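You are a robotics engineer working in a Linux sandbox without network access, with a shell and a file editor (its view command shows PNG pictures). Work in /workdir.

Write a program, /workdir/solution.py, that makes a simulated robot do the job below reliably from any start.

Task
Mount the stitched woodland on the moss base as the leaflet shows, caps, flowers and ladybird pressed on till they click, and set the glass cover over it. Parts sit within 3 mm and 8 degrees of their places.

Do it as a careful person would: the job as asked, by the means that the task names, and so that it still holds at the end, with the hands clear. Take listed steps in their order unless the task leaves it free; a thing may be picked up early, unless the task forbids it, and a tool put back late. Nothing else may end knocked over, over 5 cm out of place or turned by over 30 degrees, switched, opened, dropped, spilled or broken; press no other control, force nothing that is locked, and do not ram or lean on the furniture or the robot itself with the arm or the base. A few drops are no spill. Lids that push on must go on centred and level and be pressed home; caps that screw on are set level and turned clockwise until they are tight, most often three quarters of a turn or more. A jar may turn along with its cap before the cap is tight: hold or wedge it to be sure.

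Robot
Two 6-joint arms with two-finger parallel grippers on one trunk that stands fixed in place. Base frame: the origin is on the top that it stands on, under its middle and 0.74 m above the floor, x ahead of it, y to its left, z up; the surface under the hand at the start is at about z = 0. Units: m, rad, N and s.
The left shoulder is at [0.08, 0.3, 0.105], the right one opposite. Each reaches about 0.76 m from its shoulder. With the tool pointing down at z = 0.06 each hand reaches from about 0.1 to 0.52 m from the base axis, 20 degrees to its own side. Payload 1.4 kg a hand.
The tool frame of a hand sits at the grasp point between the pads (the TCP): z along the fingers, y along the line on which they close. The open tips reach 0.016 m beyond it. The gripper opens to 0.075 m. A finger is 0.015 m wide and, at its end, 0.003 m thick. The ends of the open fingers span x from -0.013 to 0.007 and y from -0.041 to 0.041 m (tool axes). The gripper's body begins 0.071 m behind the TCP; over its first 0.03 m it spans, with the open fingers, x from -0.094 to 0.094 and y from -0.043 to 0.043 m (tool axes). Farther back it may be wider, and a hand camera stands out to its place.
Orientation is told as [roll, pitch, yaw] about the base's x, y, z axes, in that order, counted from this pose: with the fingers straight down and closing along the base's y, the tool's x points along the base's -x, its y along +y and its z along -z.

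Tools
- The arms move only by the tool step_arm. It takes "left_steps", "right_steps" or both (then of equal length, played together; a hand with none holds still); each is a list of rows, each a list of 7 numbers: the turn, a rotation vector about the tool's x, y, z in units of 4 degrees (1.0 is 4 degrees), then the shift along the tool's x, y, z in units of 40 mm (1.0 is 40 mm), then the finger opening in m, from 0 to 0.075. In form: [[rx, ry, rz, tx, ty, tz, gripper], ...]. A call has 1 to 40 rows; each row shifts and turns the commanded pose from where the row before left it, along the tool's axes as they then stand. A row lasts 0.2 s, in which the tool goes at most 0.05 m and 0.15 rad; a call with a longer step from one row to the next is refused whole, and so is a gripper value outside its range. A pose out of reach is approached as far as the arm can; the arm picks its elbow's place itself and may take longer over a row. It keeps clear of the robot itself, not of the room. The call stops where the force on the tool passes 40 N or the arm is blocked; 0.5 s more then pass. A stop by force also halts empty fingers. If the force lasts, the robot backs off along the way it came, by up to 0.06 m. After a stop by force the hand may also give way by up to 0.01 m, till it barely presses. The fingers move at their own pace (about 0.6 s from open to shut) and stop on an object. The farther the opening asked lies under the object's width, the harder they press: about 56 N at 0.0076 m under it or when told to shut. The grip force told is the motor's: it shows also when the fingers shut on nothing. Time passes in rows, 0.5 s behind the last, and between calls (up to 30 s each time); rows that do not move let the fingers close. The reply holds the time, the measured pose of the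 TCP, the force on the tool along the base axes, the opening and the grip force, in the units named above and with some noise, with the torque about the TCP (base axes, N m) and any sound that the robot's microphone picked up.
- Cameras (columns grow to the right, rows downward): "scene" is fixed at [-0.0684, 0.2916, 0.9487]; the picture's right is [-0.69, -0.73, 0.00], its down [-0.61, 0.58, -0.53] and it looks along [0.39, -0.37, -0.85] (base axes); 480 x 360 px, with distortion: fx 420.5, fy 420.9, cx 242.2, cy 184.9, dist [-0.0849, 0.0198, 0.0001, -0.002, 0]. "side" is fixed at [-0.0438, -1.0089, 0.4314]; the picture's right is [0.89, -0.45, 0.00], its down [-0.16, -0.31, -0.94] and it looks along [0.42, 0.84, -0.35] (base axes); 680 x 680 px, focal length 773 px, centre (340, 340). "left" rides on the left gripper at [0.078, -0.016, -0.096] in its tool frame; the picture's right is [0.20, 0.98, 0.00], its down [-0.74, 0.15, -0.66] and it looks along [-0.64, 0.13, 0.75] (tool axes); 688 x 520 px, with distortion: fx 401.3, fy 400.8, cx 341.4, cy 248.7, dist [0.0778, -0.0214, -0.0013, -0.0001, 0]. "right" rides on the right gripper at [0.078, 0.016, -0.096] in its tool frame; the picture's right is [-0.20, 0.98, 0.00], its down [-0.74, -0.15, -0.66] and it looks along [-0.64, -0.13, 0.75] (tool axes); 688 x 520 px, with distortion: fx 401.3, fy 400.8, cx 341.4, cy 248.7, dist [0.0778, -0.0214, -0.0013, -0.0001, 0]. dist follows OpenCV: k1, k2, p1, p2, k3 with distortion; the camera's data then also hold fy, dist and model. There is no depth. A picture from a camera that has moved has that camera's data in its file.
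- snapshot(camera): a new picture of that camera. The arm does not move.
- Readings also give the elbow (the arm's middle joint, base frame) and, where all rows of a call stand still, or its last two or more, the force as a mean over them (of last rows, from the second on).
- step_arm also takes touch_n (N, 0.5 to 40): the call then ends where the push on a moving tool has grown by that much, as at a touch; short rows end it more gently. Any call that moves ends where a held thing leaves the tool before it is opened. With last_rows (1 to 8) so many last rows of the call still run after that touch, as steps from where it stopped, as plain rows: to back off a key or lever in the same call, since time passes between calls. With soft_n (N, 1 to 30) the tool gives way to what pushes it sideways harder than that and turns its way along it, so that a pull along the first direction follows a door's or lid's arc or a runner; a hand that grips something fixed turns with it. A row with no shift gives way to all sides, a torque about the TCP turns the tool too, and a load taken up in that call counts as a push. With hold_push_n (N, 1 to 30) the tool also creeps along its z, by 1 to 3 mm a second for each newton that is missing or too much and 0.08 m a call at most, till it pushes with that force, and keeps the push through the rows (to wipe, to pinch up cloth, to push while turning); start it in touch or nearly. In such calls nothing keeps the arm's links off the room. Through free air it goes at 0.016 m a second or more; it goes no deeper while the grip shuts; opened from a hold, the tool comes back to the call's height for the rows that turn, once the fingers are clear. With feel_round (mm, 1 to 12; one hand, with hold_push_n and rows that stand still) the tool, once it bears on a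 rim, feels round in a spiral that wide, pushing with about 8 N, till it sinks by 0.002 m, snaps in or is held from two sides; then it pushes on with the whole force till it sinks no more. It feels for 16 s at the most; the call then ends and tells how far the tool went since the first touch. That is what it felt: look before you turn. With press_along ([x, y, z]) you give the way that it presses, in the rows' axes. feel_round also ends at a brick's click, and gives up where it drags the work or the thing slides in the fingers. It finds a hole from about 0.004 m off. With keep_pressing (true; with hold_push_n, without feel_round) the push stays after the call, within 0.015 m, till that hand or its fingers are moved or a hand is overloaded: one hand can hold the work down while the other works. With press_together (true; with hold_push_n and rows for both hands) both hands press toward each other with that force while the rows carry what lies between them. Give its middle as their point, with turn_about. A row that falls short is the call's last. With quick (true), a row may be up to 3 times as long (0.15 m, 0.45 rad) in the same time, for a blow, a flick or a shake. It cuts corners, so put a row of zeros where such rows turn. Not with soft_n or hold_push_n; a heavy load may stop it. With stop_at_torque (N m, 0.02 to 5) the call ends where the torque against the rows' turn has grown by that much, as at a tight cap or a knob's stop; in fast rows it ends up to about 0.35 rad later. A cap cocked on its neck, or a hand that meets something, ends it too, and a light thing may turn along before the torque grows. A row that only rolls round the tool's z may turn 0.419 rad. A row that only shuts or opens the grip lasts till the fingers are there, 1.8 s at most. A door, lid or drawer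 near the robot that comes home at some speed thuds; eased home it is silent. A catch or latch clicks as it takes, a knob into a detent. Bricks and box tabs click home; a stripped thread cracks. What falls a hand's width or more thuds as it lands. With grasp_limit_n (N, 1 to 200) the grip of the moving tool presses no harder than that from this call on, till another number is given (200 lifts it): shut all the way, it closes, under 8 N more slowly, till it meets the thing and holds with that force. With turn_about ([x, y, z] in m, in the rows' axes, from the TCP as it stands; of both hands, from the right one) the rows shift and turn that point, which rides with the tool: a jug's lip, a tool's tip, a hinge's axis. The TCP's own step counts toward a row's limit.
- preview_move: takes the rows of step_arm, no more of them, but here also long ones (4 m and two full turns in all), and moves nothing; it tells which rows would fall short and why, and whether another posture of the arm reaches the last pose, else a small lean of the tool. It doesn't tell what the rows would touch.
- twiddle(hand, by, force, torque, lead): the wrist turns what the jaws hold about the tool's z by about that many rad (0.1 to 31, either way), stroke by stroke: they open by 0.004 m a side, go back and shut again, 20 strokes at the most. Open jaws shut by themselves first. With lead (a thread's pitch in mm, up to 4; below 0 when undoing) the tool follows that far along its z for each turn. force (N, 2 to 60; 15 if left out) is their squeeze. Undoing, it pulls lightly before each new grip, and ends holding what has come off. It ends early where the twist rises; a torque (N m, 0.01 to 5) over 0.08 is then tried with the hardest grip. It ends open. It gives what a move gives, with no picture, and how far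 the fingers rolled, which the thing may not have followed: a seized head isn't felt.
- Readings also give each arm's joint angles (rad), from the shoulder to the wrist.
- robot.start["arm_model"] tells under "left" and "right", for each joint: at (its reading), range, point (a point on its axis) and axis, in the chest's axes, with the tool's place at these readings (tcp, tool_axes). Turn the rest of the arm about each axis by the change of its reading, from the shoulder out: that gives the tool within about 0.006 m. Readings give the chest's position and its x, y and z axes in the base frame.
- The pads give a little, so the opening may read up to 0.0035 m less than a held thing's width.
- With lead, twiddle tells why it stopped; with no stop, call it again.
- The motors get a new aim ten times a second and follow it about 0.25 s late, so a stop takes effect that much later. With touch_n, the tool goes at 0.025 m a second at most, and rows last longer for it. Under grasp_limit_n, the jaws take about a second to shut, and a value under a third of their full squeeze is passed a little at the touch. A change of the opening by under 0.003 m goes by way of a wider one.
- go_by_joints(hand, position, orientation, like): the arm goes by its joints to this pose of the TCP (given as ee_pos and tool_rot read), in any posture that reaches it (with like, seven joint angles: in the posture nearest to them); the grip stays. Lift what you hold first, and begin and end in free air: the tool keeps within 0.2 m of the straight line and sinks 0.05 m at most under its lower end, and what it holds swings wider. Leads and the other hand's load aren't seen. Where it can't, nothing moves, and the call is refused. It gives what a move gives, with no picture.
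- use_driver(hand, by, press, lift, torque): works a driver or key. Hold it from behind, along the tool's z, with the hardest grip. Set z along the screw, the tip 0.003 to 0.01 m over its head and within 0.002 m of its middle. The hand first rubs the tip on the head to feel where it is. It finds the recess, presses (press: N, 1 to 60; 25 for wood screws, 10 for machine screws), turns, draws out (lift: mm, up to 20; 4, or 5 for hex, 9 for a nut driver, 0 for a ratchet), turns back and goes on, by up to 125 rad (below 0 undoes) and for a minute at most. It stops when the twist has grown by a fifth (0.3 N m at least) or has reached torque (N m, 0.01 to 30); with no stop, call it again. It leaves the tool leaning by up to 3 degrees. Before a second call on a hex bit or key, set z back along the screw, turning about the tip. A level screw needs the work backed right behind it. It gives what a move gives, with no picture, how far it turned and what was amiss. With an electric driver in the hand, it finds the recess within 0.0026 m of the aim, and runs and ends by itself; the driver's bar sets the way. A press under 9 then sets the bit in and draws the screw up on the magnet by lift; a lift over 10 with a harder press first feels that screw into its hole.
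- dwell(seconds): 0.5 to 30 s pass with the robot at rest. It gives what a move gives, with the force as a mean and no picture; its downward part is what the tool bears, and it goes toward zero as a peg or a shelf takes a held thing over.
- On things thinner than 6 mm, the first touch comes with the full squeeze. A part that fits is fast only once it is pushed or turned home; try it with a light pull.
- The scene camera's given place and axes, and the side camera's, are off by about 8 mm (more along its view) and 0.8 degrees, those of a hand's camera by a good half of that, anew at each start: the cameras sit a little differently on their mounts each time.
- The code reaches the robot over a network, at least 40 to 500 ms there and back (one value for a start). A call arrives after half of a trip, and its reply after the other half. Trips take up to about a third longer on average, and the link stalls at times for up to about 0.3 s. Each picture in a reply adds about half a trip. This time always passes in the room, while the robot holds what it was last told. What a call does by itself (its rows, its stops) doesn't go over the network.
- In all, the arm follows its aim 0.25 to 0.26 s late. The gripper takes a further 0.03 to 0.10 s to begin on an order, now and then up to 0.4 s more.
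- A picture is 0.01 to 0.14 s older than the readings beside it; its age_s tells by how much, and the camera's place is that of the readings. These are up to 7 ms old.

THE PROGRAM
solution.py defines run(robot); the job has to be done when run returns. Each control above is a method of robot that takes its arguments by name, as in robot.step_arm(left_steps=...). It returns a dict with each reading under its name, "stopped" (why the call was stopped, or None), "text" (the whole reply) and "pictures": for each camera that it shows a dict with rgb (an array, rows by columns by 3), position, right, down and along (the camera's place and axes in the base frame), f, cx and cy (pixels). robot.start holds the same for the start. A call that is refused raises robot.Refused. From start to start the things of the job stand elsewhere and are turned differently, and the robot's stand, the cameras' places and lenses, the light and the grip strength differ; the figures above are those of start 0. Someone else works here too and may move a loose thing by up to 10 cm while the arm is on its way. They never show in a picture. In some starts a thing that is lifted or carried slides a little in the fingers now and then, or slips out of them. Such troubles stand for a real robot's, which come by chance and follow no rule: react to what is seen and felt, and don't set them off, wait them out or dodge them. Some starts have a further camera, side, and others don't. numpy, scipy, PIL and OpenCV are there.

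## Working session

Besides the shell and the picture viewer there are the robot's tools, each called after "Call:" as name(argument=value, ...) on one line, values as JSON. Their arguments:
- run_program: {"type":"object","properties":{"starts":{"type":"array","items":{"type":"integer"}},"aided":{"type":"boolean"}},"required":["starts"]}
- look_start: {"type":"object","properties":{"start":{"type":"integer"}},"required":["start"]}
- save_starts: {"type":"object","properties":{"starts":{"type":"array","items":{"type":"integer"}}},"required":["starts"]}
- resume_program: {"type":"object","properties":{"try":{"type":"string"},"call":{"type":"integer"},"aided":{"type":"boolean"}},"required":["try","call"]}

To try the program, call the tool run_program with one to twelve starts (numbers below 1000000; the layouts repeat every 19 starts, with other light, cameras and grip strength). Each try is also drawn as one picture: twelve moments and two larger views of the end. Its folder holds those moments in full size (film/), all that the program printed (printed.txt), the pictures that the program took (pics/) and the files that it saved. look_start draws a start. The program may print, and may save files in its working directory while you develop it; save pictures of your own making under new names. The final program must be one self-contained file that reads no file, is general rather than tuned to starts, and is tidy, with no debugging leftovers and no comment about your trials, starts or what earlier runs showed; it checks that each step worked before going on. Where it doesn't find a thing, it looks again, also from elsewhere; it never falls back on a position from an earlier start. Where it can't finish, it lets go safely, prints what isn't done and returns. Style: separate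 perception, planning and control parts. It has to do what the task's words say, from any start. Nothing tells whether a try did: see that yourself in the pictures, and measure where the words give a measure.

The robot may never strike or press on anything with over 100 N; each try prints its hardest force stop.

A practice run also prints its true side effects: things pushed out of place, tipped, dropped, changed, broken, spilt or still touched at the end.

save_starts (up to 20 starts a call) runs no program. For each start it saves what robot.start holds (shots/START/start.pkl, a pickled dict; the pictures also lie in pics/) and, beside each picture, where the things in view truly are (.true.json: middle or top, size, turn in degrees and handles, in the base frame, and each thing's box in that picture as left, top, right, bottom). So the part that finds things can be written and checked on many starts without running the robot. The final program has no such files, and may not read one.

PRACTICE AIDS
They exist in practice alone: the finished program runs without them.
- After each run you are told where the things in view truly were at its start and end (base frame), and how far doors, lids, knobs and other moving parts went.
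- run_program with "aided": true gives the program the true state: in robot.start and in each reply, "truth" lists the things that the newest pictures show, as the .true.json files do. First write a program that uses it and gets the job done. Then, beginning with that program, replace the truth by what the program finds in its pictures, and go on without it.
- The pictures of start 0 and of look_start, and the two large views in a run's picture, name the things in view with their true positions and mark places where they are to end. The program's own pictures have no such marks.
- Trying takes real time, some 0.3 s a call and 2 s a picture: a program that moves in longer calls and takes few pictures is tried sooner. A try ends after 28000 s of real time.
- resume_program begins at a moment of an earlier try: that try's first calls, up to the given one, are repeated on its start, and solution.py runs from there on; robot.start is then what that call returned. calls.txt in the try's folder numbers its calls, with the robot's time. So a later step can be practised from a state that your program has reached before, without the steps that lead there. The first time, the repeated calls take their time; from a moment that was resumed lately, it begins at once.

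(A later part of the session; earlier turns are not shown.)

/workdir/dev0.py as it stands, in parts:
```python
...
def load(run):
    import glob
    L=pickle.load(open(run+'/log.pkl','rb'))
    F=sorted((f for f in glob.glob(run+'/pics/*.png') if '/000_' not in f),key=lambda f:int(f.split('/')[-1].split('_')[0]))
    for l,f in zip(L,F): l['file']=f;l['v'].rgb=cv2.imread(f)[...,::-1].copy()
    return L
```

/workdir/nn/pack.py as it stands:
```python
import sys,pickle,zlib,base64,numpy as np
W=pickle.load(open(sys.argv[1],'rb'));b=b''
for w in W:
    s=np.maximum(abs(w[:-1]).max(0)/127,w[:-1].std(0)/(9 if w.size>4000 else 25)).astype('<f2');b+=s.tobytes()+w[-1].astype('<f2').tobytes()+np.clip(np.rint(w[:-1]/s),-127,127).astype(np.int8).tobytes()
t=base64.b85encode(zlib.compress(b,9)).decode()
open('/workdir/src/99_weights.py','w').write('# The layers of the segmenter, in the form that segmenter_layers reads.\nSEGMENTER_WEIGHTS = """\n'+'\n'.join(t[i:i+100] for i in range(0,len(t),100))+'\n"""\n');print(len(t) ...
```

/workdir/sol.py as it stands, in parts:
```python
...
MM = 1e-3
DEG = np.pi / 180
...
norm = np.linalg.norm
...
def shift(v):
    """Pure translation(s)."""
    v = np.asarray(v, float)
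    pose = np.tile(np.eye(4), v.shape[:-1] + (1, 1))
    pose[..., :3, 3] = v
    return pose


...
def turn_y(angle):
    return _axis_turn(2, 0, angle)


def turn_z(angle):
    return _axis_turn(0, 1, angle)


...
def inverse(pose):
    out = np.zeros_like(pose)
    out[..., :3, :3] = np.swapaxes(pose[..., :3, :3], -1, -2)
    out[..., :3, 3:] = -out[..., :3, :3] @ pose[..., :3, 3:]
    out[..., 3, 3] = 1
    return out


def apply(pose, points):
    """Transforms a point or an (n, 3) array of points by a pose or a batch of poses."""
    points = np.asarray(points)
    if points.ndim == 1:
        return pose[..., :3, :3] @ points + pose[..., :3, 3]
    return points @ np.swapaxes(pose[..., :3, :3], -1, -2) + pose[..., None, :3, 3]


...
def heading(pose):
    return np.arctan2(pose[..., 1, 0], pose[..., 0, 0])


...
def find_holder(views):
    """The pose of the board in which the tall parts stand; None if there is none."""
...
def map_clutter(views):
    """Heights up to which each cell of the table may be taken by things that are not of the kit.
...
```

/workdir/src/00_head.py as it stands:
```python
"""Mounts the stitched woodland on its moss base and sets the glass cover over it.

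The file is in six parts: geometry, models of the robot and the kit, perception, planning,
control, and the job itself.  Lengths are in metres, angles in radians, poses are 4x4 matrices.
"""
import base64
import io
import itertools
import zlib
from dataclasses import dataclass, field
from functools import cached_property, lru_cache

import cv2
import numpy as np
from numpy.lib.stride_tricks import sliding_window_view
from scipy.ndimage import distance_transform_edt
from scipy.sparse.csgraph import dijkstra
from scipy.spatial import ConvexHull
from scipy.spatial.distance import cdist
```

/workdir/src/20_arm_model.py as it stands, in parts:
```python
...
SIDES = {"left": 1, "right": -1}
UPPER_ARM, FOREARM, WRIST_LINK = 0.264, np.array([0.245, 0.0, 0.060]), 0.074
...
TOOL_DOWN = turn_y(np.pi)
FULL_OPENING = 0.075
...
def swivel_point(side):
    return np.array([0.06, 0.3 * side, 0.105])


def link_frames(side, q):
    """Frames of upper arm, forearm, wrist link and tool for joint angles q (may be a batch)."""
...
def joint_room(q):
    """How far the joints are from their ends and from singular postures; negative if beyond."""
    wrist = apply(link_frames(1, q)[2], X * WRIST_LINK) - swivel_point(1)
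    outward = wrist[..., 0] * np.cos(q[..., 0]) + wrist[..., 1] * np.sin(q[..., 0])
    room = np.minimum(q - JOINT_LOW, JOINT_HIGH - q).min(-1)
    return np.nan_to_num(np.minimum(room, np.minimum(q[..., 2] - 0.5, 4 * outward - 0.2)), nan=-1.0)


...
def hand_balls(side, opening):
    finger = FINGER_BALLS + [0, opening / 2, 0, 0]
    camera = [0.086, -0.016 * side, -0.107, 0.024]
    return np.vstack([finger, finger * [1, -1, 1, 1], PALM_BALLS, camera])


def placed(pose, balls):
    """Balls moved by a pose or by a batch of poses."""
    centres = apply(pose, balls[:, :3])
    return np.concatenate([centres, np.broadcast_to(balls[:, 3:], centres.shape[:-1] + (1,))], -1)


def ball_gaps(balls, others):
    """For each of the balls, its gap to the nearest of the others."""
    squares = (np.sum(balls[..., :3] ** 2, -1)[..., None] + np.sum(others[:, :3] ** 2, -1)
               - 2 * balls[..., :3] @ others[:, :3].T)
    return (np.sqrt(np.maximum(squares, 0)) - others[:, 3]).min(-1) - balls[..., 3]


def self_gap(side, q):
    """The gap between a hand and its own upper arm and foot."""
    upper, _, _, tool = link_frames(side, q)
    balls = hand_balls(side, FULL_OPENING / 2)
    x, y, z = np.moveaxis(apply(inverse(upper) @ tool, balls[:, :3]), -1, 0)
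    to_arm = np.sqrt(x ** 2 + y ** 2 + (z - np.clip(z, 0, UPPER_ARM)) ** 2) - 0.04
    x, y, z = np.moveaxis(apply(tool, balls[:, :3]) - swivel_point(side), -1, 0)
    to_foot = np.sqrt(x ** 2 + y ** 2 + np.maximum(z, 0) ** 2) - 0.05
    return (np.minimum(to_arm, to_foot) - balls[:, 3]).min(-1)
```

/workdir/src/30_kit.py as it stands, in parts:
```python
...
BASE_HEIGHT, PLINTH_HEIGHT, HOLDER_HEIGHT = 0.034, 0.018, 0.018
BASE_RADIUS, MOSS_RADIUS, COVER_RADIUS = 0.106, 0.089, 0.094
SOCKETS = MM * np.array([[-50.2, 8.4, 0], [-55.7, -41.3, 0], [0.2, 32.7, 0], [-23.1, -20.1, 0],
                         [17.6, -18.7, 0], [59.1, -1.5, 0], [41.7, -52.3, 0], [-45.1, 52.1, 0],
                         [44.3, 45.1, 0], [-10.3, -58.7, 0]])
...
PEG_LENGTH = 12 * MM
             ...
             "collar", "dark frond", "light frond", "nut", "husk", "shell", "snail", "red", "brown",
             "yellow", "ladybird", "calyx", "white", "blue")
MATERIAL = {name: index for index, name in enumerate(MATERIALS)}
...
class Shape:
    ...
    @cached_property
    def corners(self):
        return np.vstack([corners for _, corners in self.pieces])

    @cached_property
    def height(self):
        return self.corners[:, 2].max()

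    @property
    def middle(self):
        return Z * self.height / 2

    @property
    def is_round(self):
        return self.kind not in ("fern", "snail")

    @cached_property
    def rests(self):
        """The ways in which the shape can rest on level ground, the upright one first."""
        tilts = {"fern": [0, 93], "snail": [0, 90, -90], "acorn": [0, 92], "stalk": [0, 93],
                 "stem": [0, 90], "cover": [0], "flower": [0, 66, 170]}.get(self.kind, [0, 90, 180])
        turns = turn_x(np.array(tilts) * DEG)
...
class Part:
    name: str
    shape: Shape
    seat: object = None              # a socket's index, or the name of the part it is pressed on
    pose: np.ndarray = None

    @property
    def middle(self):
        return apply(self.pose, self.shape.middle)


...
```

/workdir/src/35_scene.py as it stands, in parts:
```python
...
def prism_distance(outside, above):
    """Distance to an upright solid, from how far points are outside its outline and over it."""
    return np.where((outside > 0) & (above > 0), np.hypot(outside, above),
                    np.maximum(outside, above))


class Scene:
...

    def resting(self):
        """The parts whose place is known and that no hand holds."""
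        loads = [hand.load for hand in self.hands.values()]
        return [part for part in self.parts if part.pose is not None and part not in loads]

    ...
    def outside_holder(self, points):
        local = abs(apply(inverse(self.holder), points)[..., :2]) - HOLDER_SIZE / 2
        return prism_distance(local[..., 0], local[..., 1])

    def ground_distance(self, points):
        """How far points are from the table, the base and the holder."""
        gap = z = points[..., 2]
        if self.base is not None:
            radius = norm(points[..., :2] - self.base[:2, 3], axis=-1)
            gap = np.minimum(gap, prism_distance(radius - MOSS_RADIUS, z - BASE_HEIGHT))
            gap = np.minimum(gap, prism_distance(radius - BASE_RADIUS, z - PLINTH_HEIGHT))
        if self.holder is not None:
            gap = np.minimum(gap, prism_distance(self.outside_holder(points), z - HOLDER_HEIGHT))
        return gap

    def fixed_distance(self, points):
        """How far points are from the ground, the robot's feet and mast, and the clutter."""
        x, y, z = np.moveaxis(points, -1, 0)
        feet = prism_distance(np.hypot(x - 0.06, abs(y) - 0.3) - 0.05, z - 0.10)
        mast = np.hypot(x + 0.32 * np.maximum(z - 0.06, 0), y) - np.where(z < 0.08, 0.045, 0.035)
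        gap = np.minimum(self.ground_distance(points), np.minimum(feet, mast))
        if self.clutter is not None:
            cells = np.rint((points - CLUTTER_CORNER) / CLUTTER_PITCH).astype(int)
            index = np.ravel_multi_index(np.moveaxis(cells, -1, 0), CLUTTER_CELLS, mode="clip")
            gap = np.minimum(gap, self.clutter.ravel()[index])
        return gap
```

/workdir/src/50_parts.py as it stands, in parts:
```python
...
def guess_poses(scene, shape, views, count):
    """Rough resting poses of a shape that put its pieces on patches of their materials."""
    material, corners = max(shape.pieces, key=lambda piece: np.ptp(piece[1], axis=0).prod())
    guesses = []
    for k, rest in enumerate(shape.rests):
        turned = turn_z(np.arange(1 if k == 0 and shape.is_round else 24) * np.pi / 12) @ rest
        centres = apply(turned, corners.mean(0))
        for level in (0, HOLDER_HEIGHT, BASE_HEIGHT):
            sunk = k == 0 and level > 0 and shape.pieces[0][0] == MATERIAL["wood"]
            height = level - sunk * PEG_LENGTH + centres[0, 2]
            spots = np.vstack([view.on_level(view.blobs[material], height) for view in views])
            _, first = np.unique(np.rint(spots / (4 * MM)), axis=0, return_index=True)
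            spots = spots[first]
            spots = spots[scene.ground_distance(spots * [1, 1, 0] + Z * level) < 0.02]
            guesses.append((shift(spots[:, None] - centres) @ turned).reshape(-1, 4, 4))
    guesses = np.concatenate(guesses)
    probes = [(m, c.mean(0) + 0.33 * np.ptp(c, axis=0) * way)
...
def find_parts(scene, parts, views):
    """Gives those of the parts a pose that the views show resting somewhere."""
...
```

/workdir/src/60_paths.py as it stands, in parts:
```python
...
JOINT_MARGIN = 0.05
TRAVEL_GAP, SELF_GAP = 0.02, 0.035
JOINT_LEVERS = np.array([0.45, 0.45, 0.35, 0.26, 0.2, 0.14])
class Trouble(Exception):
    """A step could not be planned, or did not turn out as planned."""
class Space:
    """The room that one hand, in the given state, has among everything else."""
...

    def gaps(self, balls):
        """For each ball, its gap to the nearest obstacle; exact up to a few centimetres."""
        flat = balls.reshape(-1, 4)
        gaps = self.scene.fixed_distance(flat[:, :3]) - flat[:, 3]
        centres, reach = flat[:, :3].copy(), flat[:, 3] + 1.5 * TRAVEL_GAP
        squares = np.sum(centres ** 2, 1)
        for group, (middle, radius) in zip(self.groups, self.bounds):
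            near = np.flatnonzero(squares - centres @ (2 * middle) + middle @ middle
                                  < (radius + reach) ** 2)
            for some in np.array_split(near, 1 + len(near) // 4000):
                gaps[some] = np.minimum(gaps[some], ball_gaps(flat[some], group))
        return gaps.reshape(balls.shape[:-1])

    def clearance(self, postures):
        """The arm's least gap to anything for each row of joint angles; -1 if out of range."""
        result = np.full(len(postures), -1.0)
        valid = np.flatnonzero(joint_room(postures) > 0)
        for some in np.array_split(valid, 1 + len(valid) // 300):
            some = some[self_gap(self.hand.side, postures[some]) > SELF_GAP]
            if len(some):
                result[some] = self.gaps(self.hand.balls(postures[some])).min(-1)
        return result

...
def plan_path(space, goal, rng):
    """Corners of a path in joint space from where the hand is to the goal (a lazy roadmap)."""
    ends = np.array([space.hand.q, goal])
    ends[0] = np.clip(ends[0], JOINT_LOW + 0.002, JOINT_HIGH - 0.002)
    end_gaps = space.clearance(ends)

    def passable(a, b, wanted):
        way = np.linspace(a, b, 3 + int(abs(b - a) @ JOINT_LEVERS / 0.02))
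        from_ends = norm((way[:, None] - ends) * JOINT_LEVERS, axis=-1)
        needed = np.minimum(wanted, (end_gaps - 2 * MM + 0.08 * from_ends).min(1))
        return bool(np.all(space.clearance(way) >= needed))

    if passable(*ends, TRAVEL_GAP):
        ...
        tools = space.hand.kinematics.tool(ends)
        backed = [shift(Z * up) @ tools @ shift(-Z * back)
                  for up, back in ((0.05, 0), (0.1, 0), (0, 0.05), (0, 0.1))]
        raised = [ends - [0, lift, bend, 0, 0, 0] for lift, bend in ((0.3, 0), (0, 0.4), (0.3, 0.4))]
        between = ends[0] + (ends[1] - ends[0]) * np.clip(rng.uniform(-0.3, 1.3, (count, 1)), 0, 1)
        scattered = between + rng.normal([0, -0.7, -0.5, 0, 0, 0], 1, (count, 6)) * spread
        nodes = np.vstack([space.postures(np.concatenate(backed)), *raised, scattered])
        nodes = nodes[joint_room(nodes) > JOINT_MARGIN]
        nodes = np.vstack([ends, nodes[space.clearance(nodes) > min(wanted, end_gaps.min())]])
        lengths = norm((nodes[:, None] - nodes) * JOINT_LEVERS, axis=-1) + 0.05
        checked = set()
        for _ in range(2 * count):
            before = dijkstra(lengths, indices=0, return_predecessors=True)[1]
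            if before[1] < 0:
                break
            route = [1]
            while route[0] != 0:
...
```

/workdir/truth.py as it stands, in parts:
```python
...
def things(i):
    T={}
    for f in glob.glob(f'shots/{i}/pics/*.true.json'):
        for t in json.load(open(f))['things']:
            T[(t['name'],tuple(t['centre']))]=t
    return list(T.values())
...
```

View /workdir/v/a.png

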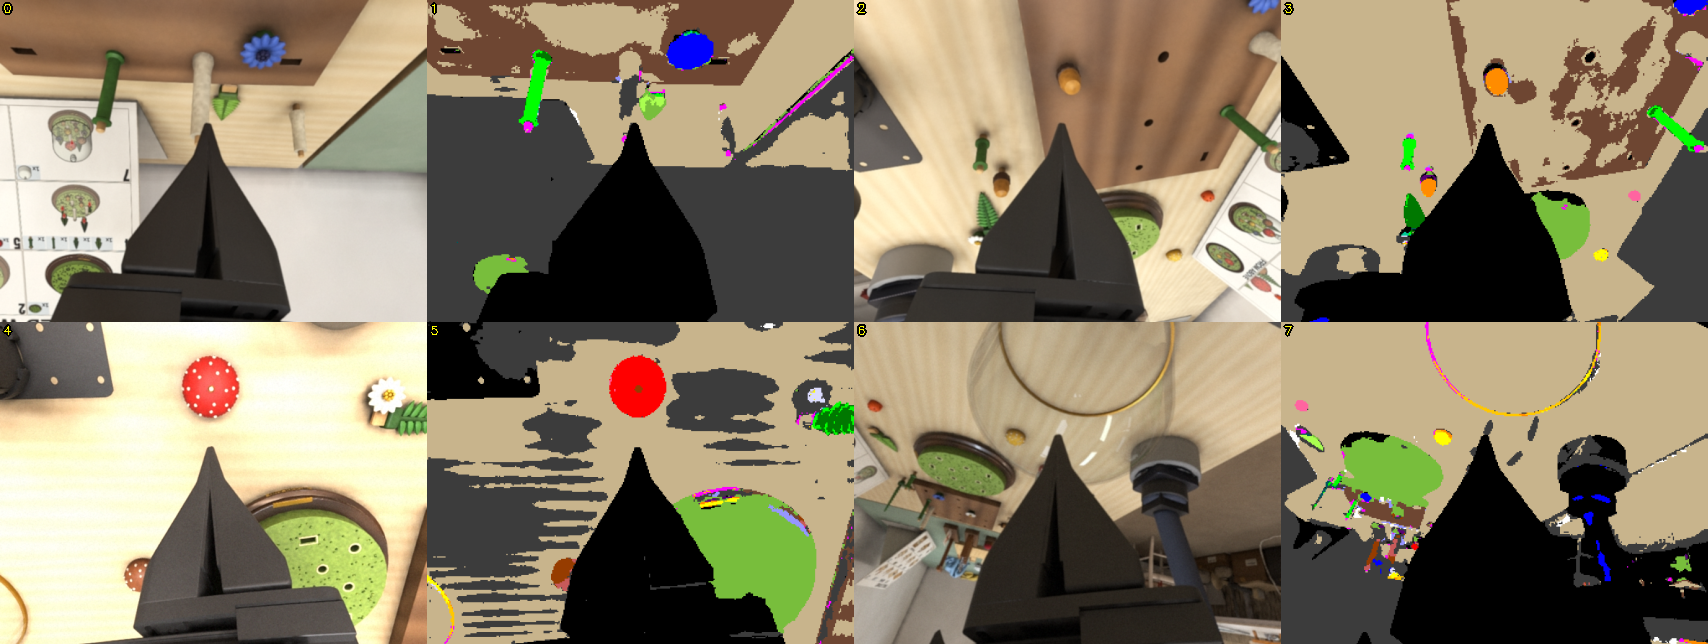

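```bash
cd /workdir && python3 - <<'E'
s=open('src/60_paths.py').read()
s=s.replace('''    def gaps(self, balls):
        """For each ball, its gap to the nearest obstacle; exact up to a few centimetres."""
        flat = balls.reshape(-1, 4)
        gaps = self.scene.fixed_distance(flat[:, :3]) - flat[:, 3]
''','''    def gaps(self, balls, ground_slack=0.0):
        """For each ball, its gap to the nearest obstacle; exact up to a few centimetres."""
        flat = balls.reshape(-1, 4)
        gaps = np.minimum(self.scene.ground_distance(flat[:, :3]) + ground_slack,
                          self.scene.fixed_distance(flat[:, :3])) - flat[:, 3]
''')
s=s.replace('''    def clearance(self, postures):
        """The arm's least gap to anything for each row of joint angles; -1 if out of range."""''','''    def clearance(self, postures, lofty=False):
        """The arm's least gap to anything for each row of joint angles; -1 if out of range.

        With lofty, it also counts as tight to be low enough to meet a part that has been moved.
        """''')
s=s.replace('''                result[some] = self.gaps(self.hand.balls(postures[some])).min(-1)
''','''                balls = self.hand.balls(postures[some])
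                gaps = self.gaps(balls)
                if lofty:
                    gaps = np.minimum(gaps, (balls[..., 2] - balls[..., 3]) * TRAVEL_GAP / 0.11)
                result[some] = gaps.min(-1)
''')
s=s.replace("space.clearance(ends)","space.clearance(ends, lofty=True)").replace("space.clearance(way)","space.clearance(way, lofty=True)").replace("nodes = np.vstack([ends, nodes[space.clearance(nodes) > min(wanted, end_gaps.min())]])","free = space.clearance(nodes, lofty=True) > min(wanted, end_gaps.min())\n        nodes = np.vstack([ends, nodes[free]])")
s=s.replace('''            some = some[self_gap(self.hand.side, postures[some]) > SELF_GAP]
''','').replace("result[some] = gaps.min(-1)","result[some] = np.minimum(gaps.min(-1), self_gap(self.hand.side, postures[some]))").replace("TRAVEL_GAP, SELF_GAP = 0.02, 0.035","TRAVEL_GAP = 0.02")
open('src/60_paths.py','w').write(s)
s=open('src/20_arm_model.py').read()
s=s[:s.index('def self_gap')]+'''def self_gap(side, q):
    """The gap between a hand and its own upper arm."""
    upper, _, _, tool = link_frames(side, q)
    balls = hand_balls(side, FULL_OPENING / 2)
    x, y, z = np.moveaxis(apply(inverse(upper) @ tool, balls[:, :3]), -1, 0)
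    distance = np.sqrt(x ** 2 + y ** 2 + (z - np.clip(z, 0, UPPER_ARM)) ** 2)
    return (distance - 0.05 - balls[:, 3]).min(-1)


'''
open('src/20_arm_model.py','w').write(s)
s=open('src/35_scene.py').read()
s=s.replace('''from the ground, the robot's feet and mast, and the clutter''','''from the robot's feet and mast, and from the clutter''')
s=s.replace('''        gap = np.minimum(self.ground_distance(points), np.minimum(feet, mast))
''','''        plates = prism_distance(prism_distance(abs(x - 0.06) - 0.042, abs(abs(y) - 0.3) - 0.106),
                                z - 0.026)
        gap = np.minimum(plates, np.minimum(feet, mast))
''')
open('src/35_scene.py','w').write(s)
E
sed -i 's/import dataclass, field/import dataclass, replace/' src/00_head.py
cat > src/62_grips.py <<'E'
# =============================================================================================
# Planning: grips, and how a part gets from where it lies to its seat
# =============================================================================================

APPROACH, LIFT, FINGER_ROOM = 0.035, 0.028, 0.011
GRIP_PITCHES = DEG * np.r_[-160, -135, -110, -90, -75, -60:61:10, 75, 90, 110, 135, 160, 180]
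HANDOVER_COST, SET_DOWN_COST = 4.0, 3.0


@dataclass(eq=False)
class Grip:
    """A way of holding a shape."""
    pose: np.ndarray                 # the tool's pose in the shape's frame
    width: float
    cost: float = 0.0                # how poorly it holds
    mounting_cost: float = 0.0       # how poorly it serves to put the part in its seat


def grip_places(shape):
    """Where the pads may close on a shape: x, z, turn about z, width (mm, degrees), two costs."""
    top = shape.height / MM
    return {
        "acorn": [(0, 21.5, 0, 19.4, 0, 0), (0, 31, 0, 16.8, 0.6, 0)],
        "stalk": [(0, z, 0, 13.3, 0.01 * (top - z), 0) for z in np.arange(top - 14, 30, -16)],
        "stem": [(0, top - 14, 0, 13.2, 0, 0)] + [(0, z, 0, 9.8, 0, 0) for z in {28, top - 25}],
        "fern": [(0, z, 0, 4.6, 0.2, 0) for z in (45, top - 22)]
                + [(0, 18, 0, 12, 0, 0), (0, 17, 90, 20, 0, 0)],
        "snail": [(-2.5, 27, a, 13.4, 0, 0) for a in (0, 180)]
                 + [(0, 4.5, a, 14, 0.3, np.inf) for a in (90, 270)]
                 + [(-2.2, 28, a, 19, 1.0, 1.0) for a in (90, 270)],
        "cap": [(0, z, 0, 2 * shape.corners[:, 0].max() / MM, z - 7, 0) for z in (7, 8)],
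        "flower": [(0, 11, 0, 28.6, 0, 0), (0, 4, 0, 22, 1.5, 1.0)],
        "ladybird": [(0, z, 0, 18, z - 7, 0) for z in (7, 8)],
        "cover": [(0, 166, 0, 27, 0, 0)],
    }[shape.kind]


@lru_cache(maxsize=None)
def grips_of(shape):
    """The grips in which the pads close on the intended place and nothing else is in the way."""
    grips, radii = [], shape.balls[:, 3]
    depth = 3 * MM if shape.kind == "cover" else 11 * MM
    for (x, z, spin, width, *costs), pitch in itertools.product(grip_places(shape), GRIP_PITCHES):
        pose = (shift(MM * np.array([x, 0, z])) @ turn_z(spin * DEG) @ turn_y(pitch) @ TOOL_DOWN
                @ shift(-Z * depth))
        across, side, along = apply(inverse(pose), shape.balls[:, :3]).T
        between = (along < 0.016) & (across < 0.008) & (across > along - 0.02)
        if np.all((abs(side) + radii)[between] < (width / 2 + 1.8) * MM) \
                and not np.any((along - radii < -0.055) & (abs(across) < 0.1)):
            grips.append(Grip(pose, width * MM, *costs))
    return grips


def spins_of(shape):
    """The turns about its own axis that leave a shape as it is."""
    count = 24 if shape.is_round else 2 if shape.kind == "fern" else 1
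    return turn_z(np.arange(count) * 2 * np.pi / count)


def grip_costs(scene, hand, part, pose, grips, ignore=(), lift=LIFT):
    """How awkward it is to take or leave the part at the pose, by grip and spin; inf if barred."""
    space = Space(scene, hand, [part, *ignore], other=None)
    spun = pose @ spins_of(part.shape)
    costs = np.full((len(grips), len(spun)), np.inf)
    tools = spun @ np.array([grip.pose for grip in grips])[:, None]
    stages = np.stack([tools, tools @ shift(-Z * APPROACH / 2), tools @ shift(-Z * APPROACH),
                       shift(Z * lift) @ tools], 2)
    postures = space.postures(stages)
    for k, grip in enumerate(grips):
        valid = ~np.isnan(postures[k]).any((1, 2)) & (tools[k, :, 2, 2] < 0.1)
        if not valid.any():
            continue
        q = postures[k, valid]
        opened = replace(hand, load=None, opening=grip.width + FINGER_ROOM)
        balls = opened.balls(q)
        doubt = 0.04 * norm(balls[..., :3] - stages[k, valid][..., None, :3, 3], axis=-1)
        gap = np.minimum((space.gaps(balls, 2 * MM) - doubt).min(-1), self_gap(hand.side, q))
        gap = np.maximum(gap.min(1), 1e-6)
        slant = np.arccos(-tools[k, valid, 2, 2].clip(-1, 1))
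        costs[k, valid] = np.where(gap > 1.5 * MM, grip.cost + 4 * MM / gap + 0.8 * slant ** 2
                                   + 0.08 / joint_room(q).min(1), np.inf)
    return costs


def best_tool(scene, hand, part, pose, grip, **options):
    """The best tool pose for taking or leaving the part at the pose in the grip."""
    costs = grip_costs(scene, hand, part, pose, [grip], **options)[0]
    if np.isinf(costs.min()):
        raise Trouble(f"no room for the {hand.name} hand at the {part.name}")
    return pose @ spins_of(part.shape)[costs.argmin()] @ grip.pose


def pairing_costs(shape, side, grip):
    """For one hand's grip, how awkward each grip and spin of the other hand is at the same time."""
    grips, spins = grips_of(shape), spins_of(shape)
    first = np.vstack([placed(grip.pose, hand_balls(side, opening))
                       for opening in (grip.width, FULL_OPENING)])
    costs = np.full((len(grips), len(spins)), np.inf)
    for k, second in enumerate(grips):
        tools = spins @ second.pose
        apart = tools[:, :3, 2] @ grip.pose[:3, 2] < 0.2
        if apart.any():
            balls = np.vstack([hand_balls(-side, opening) for opening in (second.width, FULL_OPENING)])
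            doubt = 0.25 * np.maximum(-balls[:, 2] - 0.01, 0)
            gap = np.maximum((ball_gaps(placed(tools[apart], balls), first) - doubt).min(1), 1e-6)
            costs[k, apart] = np.where(gap > 3 * MM, second.cost + 0.01 / gap, np.inf)
    return costs


def plan_meeting(scene, giver, offset, rng):
    """Postures of both arms in mid-air in which the taker's tool is at the offset from the giver's."""
    taker = replace(scene.other(giver), opening=FULL_OPENING)
    count = 6000
    tools = (shift(rng.uniform([0.22, -0.12, 0.16], [0.48, 0.12, 0.36], (count, 3)))
             @ turn_z(rng.uniform(-np.pi, np.pi, count)) @ turn_y(np.arccos(rng.uniform(-1, 1, count)))
             @ turn_z(rng.uniform(-np.pi, np.pi, count)))
    spaces = Space(scene, giver, other=None), Space(scene, taker, other=None)
    giving, taking = spaces[0].postures(tools), spaces[1].postures(tools @ offset)
    waiting = spaces[1].postures(tools @ offset @ shift(-Z * APPROACH))
    leaving = spaces[0].postures(tools @ shift(-Z * APPROACH))
    room = joint_room(np.array([giving, taking, waiting, leaving])).min(0)
    for k in np.argsort(-room)[:60]:
        if room[k] > 0.1 and spaces[0].clearance(np.array([giving[k], leaving[k]])).min() > TRAVEL_GAP \
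                and spaces[1].clearance(np.array([taking[k], waiting[k]])).min() > TRAVEL_GAP:
            return giving[k], waiting[k]
    return None


def free_spots(scene, part, hands, rng):
    """Upright poses on the table, clear of other things and handy for the hands, best first."""
    spots = shift(rng.uniform([0.15, -0.6, 0], [0.55, 0.6, 0], (1500, 3)))
    space = Space(scene, hands[0], [part], other=None)
    balls = placed(spots, part.shape.balls)
    radius = norm(part.shape.corners[:, :2], axis=1).max()
    room = np.minimum(space.gaps(balls, np.inf).min(1), scene.table_room(spots[:, :3, 3]) - radius)
    stretch = np.max([abs(norm(spots[:, :2, 3] - swivel_point(hand.side)[:2], axis=1) - 0.3)
                      for hand in hands], 0)
    order = np.argsort(stretch - 5 * np.minimum(room, 0.035))
    return spots[order[room[order] > 0.012]]


@dataclass
class Route:
    """The first stage of a part's way to its seat."""
    cost: float
    hand: Hand
    grip: Grip
    action: str                      # "mount", "hand over" or "set down"
    choices: list = None             # the other hand's grips and spins, or spots on the table


def plan_route(scene, part, seat, rng, ignore=(), lift=LIFT):
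    """The cheapest way to bring the part from where it is, held or not, to the seat pose."""
    shape, grips = part.shape, grips_of(part.shape)

    @lru_cache
    def mounting(hand):
        return (grip_costs(scene, hand, part, seat, grips, ignore, lift).min(1)
                + [grip.mounting_cost for grip in grips])

    beginnings = [(0.0, hand, Grip(inverse(hand.hold), hand.opening))
                  for hand in scene.hands.values() if hand.load is part]
    routes = [Route(grip_costs(scene, hand, part, seat, [grip], ignore, lift).min(), hand, grip, "mount")
              for _, hand, grip in beginnings]
    for hand in scene.hands.values() if not routes else []:
        costs = grip_costs(scene, hand, part, part.pose, grips, ignore, lift).min(1)
        costs += rng.uniform(0, 0.5 * part.failures, len(costs))
        k = np.argmin(costs + mounting(hand))
        routes.append(Route(costs[k] + mounting(hand)[k], hand, grips[k], "mount"))
        beginnings += [(costs[k], hand, grips[k]) for k in np.argsort(costs)[:3]]

    def best():
        return min(routes, key=lambda route: route.cost)

    for cost, hand, grip in sorted(beginnings, key=lambda beginning: beginning[0]):
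        other = scene.other(hand)
        total = cost + SET_DOWN_COST + mounting(other).min()
        if not shape.has_peg and total < best().cost:
            for spot in free_spots(scene, part, [hand, other], rng)[:40:10]:
                if grip_costs(scene, hand, part, spot, [grip], ignore).min() < np.inf:
                    onward = grip_costs(scene, other, part, spot, grips, ignore, lift).min(1)
                    routes.append(Route(cost + SET_DOWN_COST + np.min(onward + mounting(other)),
                                        hand, grip, "set down", [spot]))
        if shape.kind != "cover" and cost + HANDOVER_COST + 1 < best().cost:
            onward = mounting(other)
            if onward.min() > HANDOVER_COST:
                for k in np.argsort(mounting(hand))[:4]:
                    onward = np.minimum(onward, pairing_costs(shape, hand.side, grips[k]).min(1)
                                        + HANDOVER_COST + mounting(hand)[k])
            totals = cost + HANDOVER_COST + pairing_costs(shape, hand.side, grip) + onward[:, None]
            order = [np.unravel_index(k, totals.shape) for k in np.argsort(totals, None)[:12]]
            routes.append(Route(totals.min(), hand, grip, "hand over", [
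                replace(grips[k], pose=spins_of(shape)[spin] @ grips[k].pose)
                for k, spin in order if totals[k, spin] < np.inf]))
    return best()


E
python3 - <<'E'
s=open('/workdir/src/30_kit.py').read()
s=s.replace('''    @property
    def is_round''','''    @property
    def has_peg(self):
        return self.pieces[0][0] == MATERIAL["wood"]

    @property
    def is_round''').replace('''    pose: np.ndarray = None
''','''    pose: np.ndarray = None
    mounted: bool = False
    failures: int = 0
''')
open('/workdir/src/30_kit.py','w').write(s)
s=open('/workdir/src/35_scene.py').read()
s=s.replace('''    def ground_distance''','''    def table_room(self, points):
        """How far points on the table are from the base and the holder."""
        room = norm(points[..., :2] - self.base[:2, 3], axis=-1) - BASE_RADIUS
        return room if self.holder is None else np.minimum(room, self.outside_holder(points))

    def ground_distance''').replace('''    def resting(''','''    def part(self, name):
        return next(part for part in self.parts if part.name == name)

    def bearer(self, part):
        """The part onto which this one is pressed, if any."""
        return self.part(part.seat) if isinstance(part.seat, str) else None

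    def seat(self, part):
        """The pose in which the part is to end."""
        bearer = self.bearer(part)
        if bearer:
            return bearer.pose @ shift(Z * bearer.shape.pieces[-1][1][:, 2].min())
        if part.seat is None:
            return self.base @ shift(Z * (PLINTH_HEIGHT - BASE_HEIGHT))
        return self.base @ shift(SOCKETS[part.seat] - Z * PEG_LENGTH)

    def resting(''')
open('/workdir/src/35_scene.py','w').write(s)
s=open('/workdir/src/50_parts.py').read()
s=s.replace('shape.pieces[0][0] == MATERIAL["wood"]','shape.has_peg')
open('/workdir/src/50_parts.py','w').write(s)
E
cat > t_find.py <<'E'
from dev0 import *
import truth
CC=pickle.load(open('CC.pkl','rb'));OUT={}
for run,C in CC.items():
    n=int(run.split('start')[1])
    if sys.argv[1:] and str(n) not in sys.argv: continue
    b=C.truth;W=C.base@inverse(shift([*b['centre'][:2],.034])@turn_z((b['yaw']-.4)*DEG));T=truth.things(n)
    V=[v for v in C.views if v.opening<.004];t=[time.process_time()]
    for v in V: v.rgb=cv2.imread(v.file)[...,::-1].copy();v.size=np.array([688,520]);v.segments;v.rgb=None
    S=Scene();S.base=C.base;t+=[time.process_time()]
    for h in SIDES: S.hands[h].kinematics=C.arms[h]
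    S.holder=find_holder(V);H=map_clutter(V);t+=[time.process_time()]
    find_parts(S,S.parts,V);t+=[time.process_time()]
    sy=[t for t in T if t['name']=='tall toadstool stalk'][0]['centre'][1];hh=inverse(W)@S.holder
    print(n,np.diff(t).round(),'holder',((hh[:2,3]-[.337,sy-.035])/MM).round(),(heading(hh)/DEG).round(1),end=' | ');E=[]
    for p in S.parts:
        if p.pose is None: print(p.name,'MISSING',end='; ');continue
        e=min([(norm(apply(inverse(W),p.middle)-t['centre'])/MM) for t in T if abs(t['size'][2]-p.shape.height)<.0012]+[999])
        if e<15: E.append(e)
        if p.score<.8 or e>5 and p.name not in('ladybird','blue flower'): print(p.name,'%.2f %.0fmm'%(p.score,e),end='; ')
    print('med %.1f %.2f'%(np.median(E),np.median([p.score for p in S.parts if p.pose is not None])))
    pickle.dump(dict(base=S.base,holder=S.holder,H=H,arms=C.arms,poses={p.name:p.pose for p in S.parts},scores={p.name:getattr(p,'score',0) for p in S.parts}),open('tmp/scene%d.pkl'%n,'wb'))
E
sleep 420; tail -3 tmp/train1.log; python3 nn/pack.py nn/w1.pkl; python3 build.py; python3 t_find.py 0 7
```

```text
3250 539 0.5206
3500 581 0.51
3750 624 0.5108
87092
0 [4. 1. 5.] holder [-0.  2.] 179.9 | inner acorn 0.63 3mm; outer acorn 0.56 4mm; snail 0.54 3mm; short stalk MISSING; medium stalk MISSING; tall stalk MISSING; tall fern MISSING; short fern MISSING; short stem MISSING; tall stem MISSING; yellow cap MISSING; white flower MISSING; blue flower MISSING; red cap 0.52 15mm; cover MISSING; med 3.5 0.59
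7 [4. 1. 4.] holder [-1.  5.] 179.7 | inner acorn 0.51 3mm; outer acorn MISSING; snail MISSING; short stalk MISSING; medium stalk MISSING; tall stalk MISSING; tall fern MISSING; short fern MISSING; short stem MISSING; tall stem MISSING; yellow cap MISSING; white flower MISSING; brown cap 0.62 6mm; blue flower MISSING; red cap 0.65 13mm; cover MISSING; med 5.5 0.64
```

```bash
cd /workdir; tail -3 tmp/train1.log; ls; wc -l src/*
```

```text
3500 581 0.51
3750 624 0.5108
4000 674 0.4871
CC.pkl
FREE.pkl
PP.pkl
S.npy
__pycache__
build.py
cal1.pkl
cal1.py
cal2.py
cal3.py
cal4.py
cal5.py
cal6.py
calm.py
close.py
dev0.py
fake.py
kin.py
lib0.py
mont.py
nn
pics
runs
shots
sol.py
solution.py
src
start0
surv.py
t1.py
t2.py
t3.py
t4.py
t5.py
t6.py
t7.py
t8.py
t_cal.py
t_find.py
t_free.py
t_g.py
t_g2.py
t_h.py
t_q.py
t_terms.py
t_tip.py
tmp
truth.py
v
vis0.py
    20 src/00_head.py
   121 src/10_geometry.py
   165 src/20_arm_model.py
   194 src/30_kit.py
   120 src/35_scene.py
    66 src/38_segmenter.py
   112 src/40_views.py
   198 src/45_calibration.py
   197 src/50_parts.py
   125 src/52_surroundings.py
   144 src/60_paths.py
   197 src/62_grips.py
   125 src/70_arm.py
   874 src/99_weights.py
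  2658 total
```

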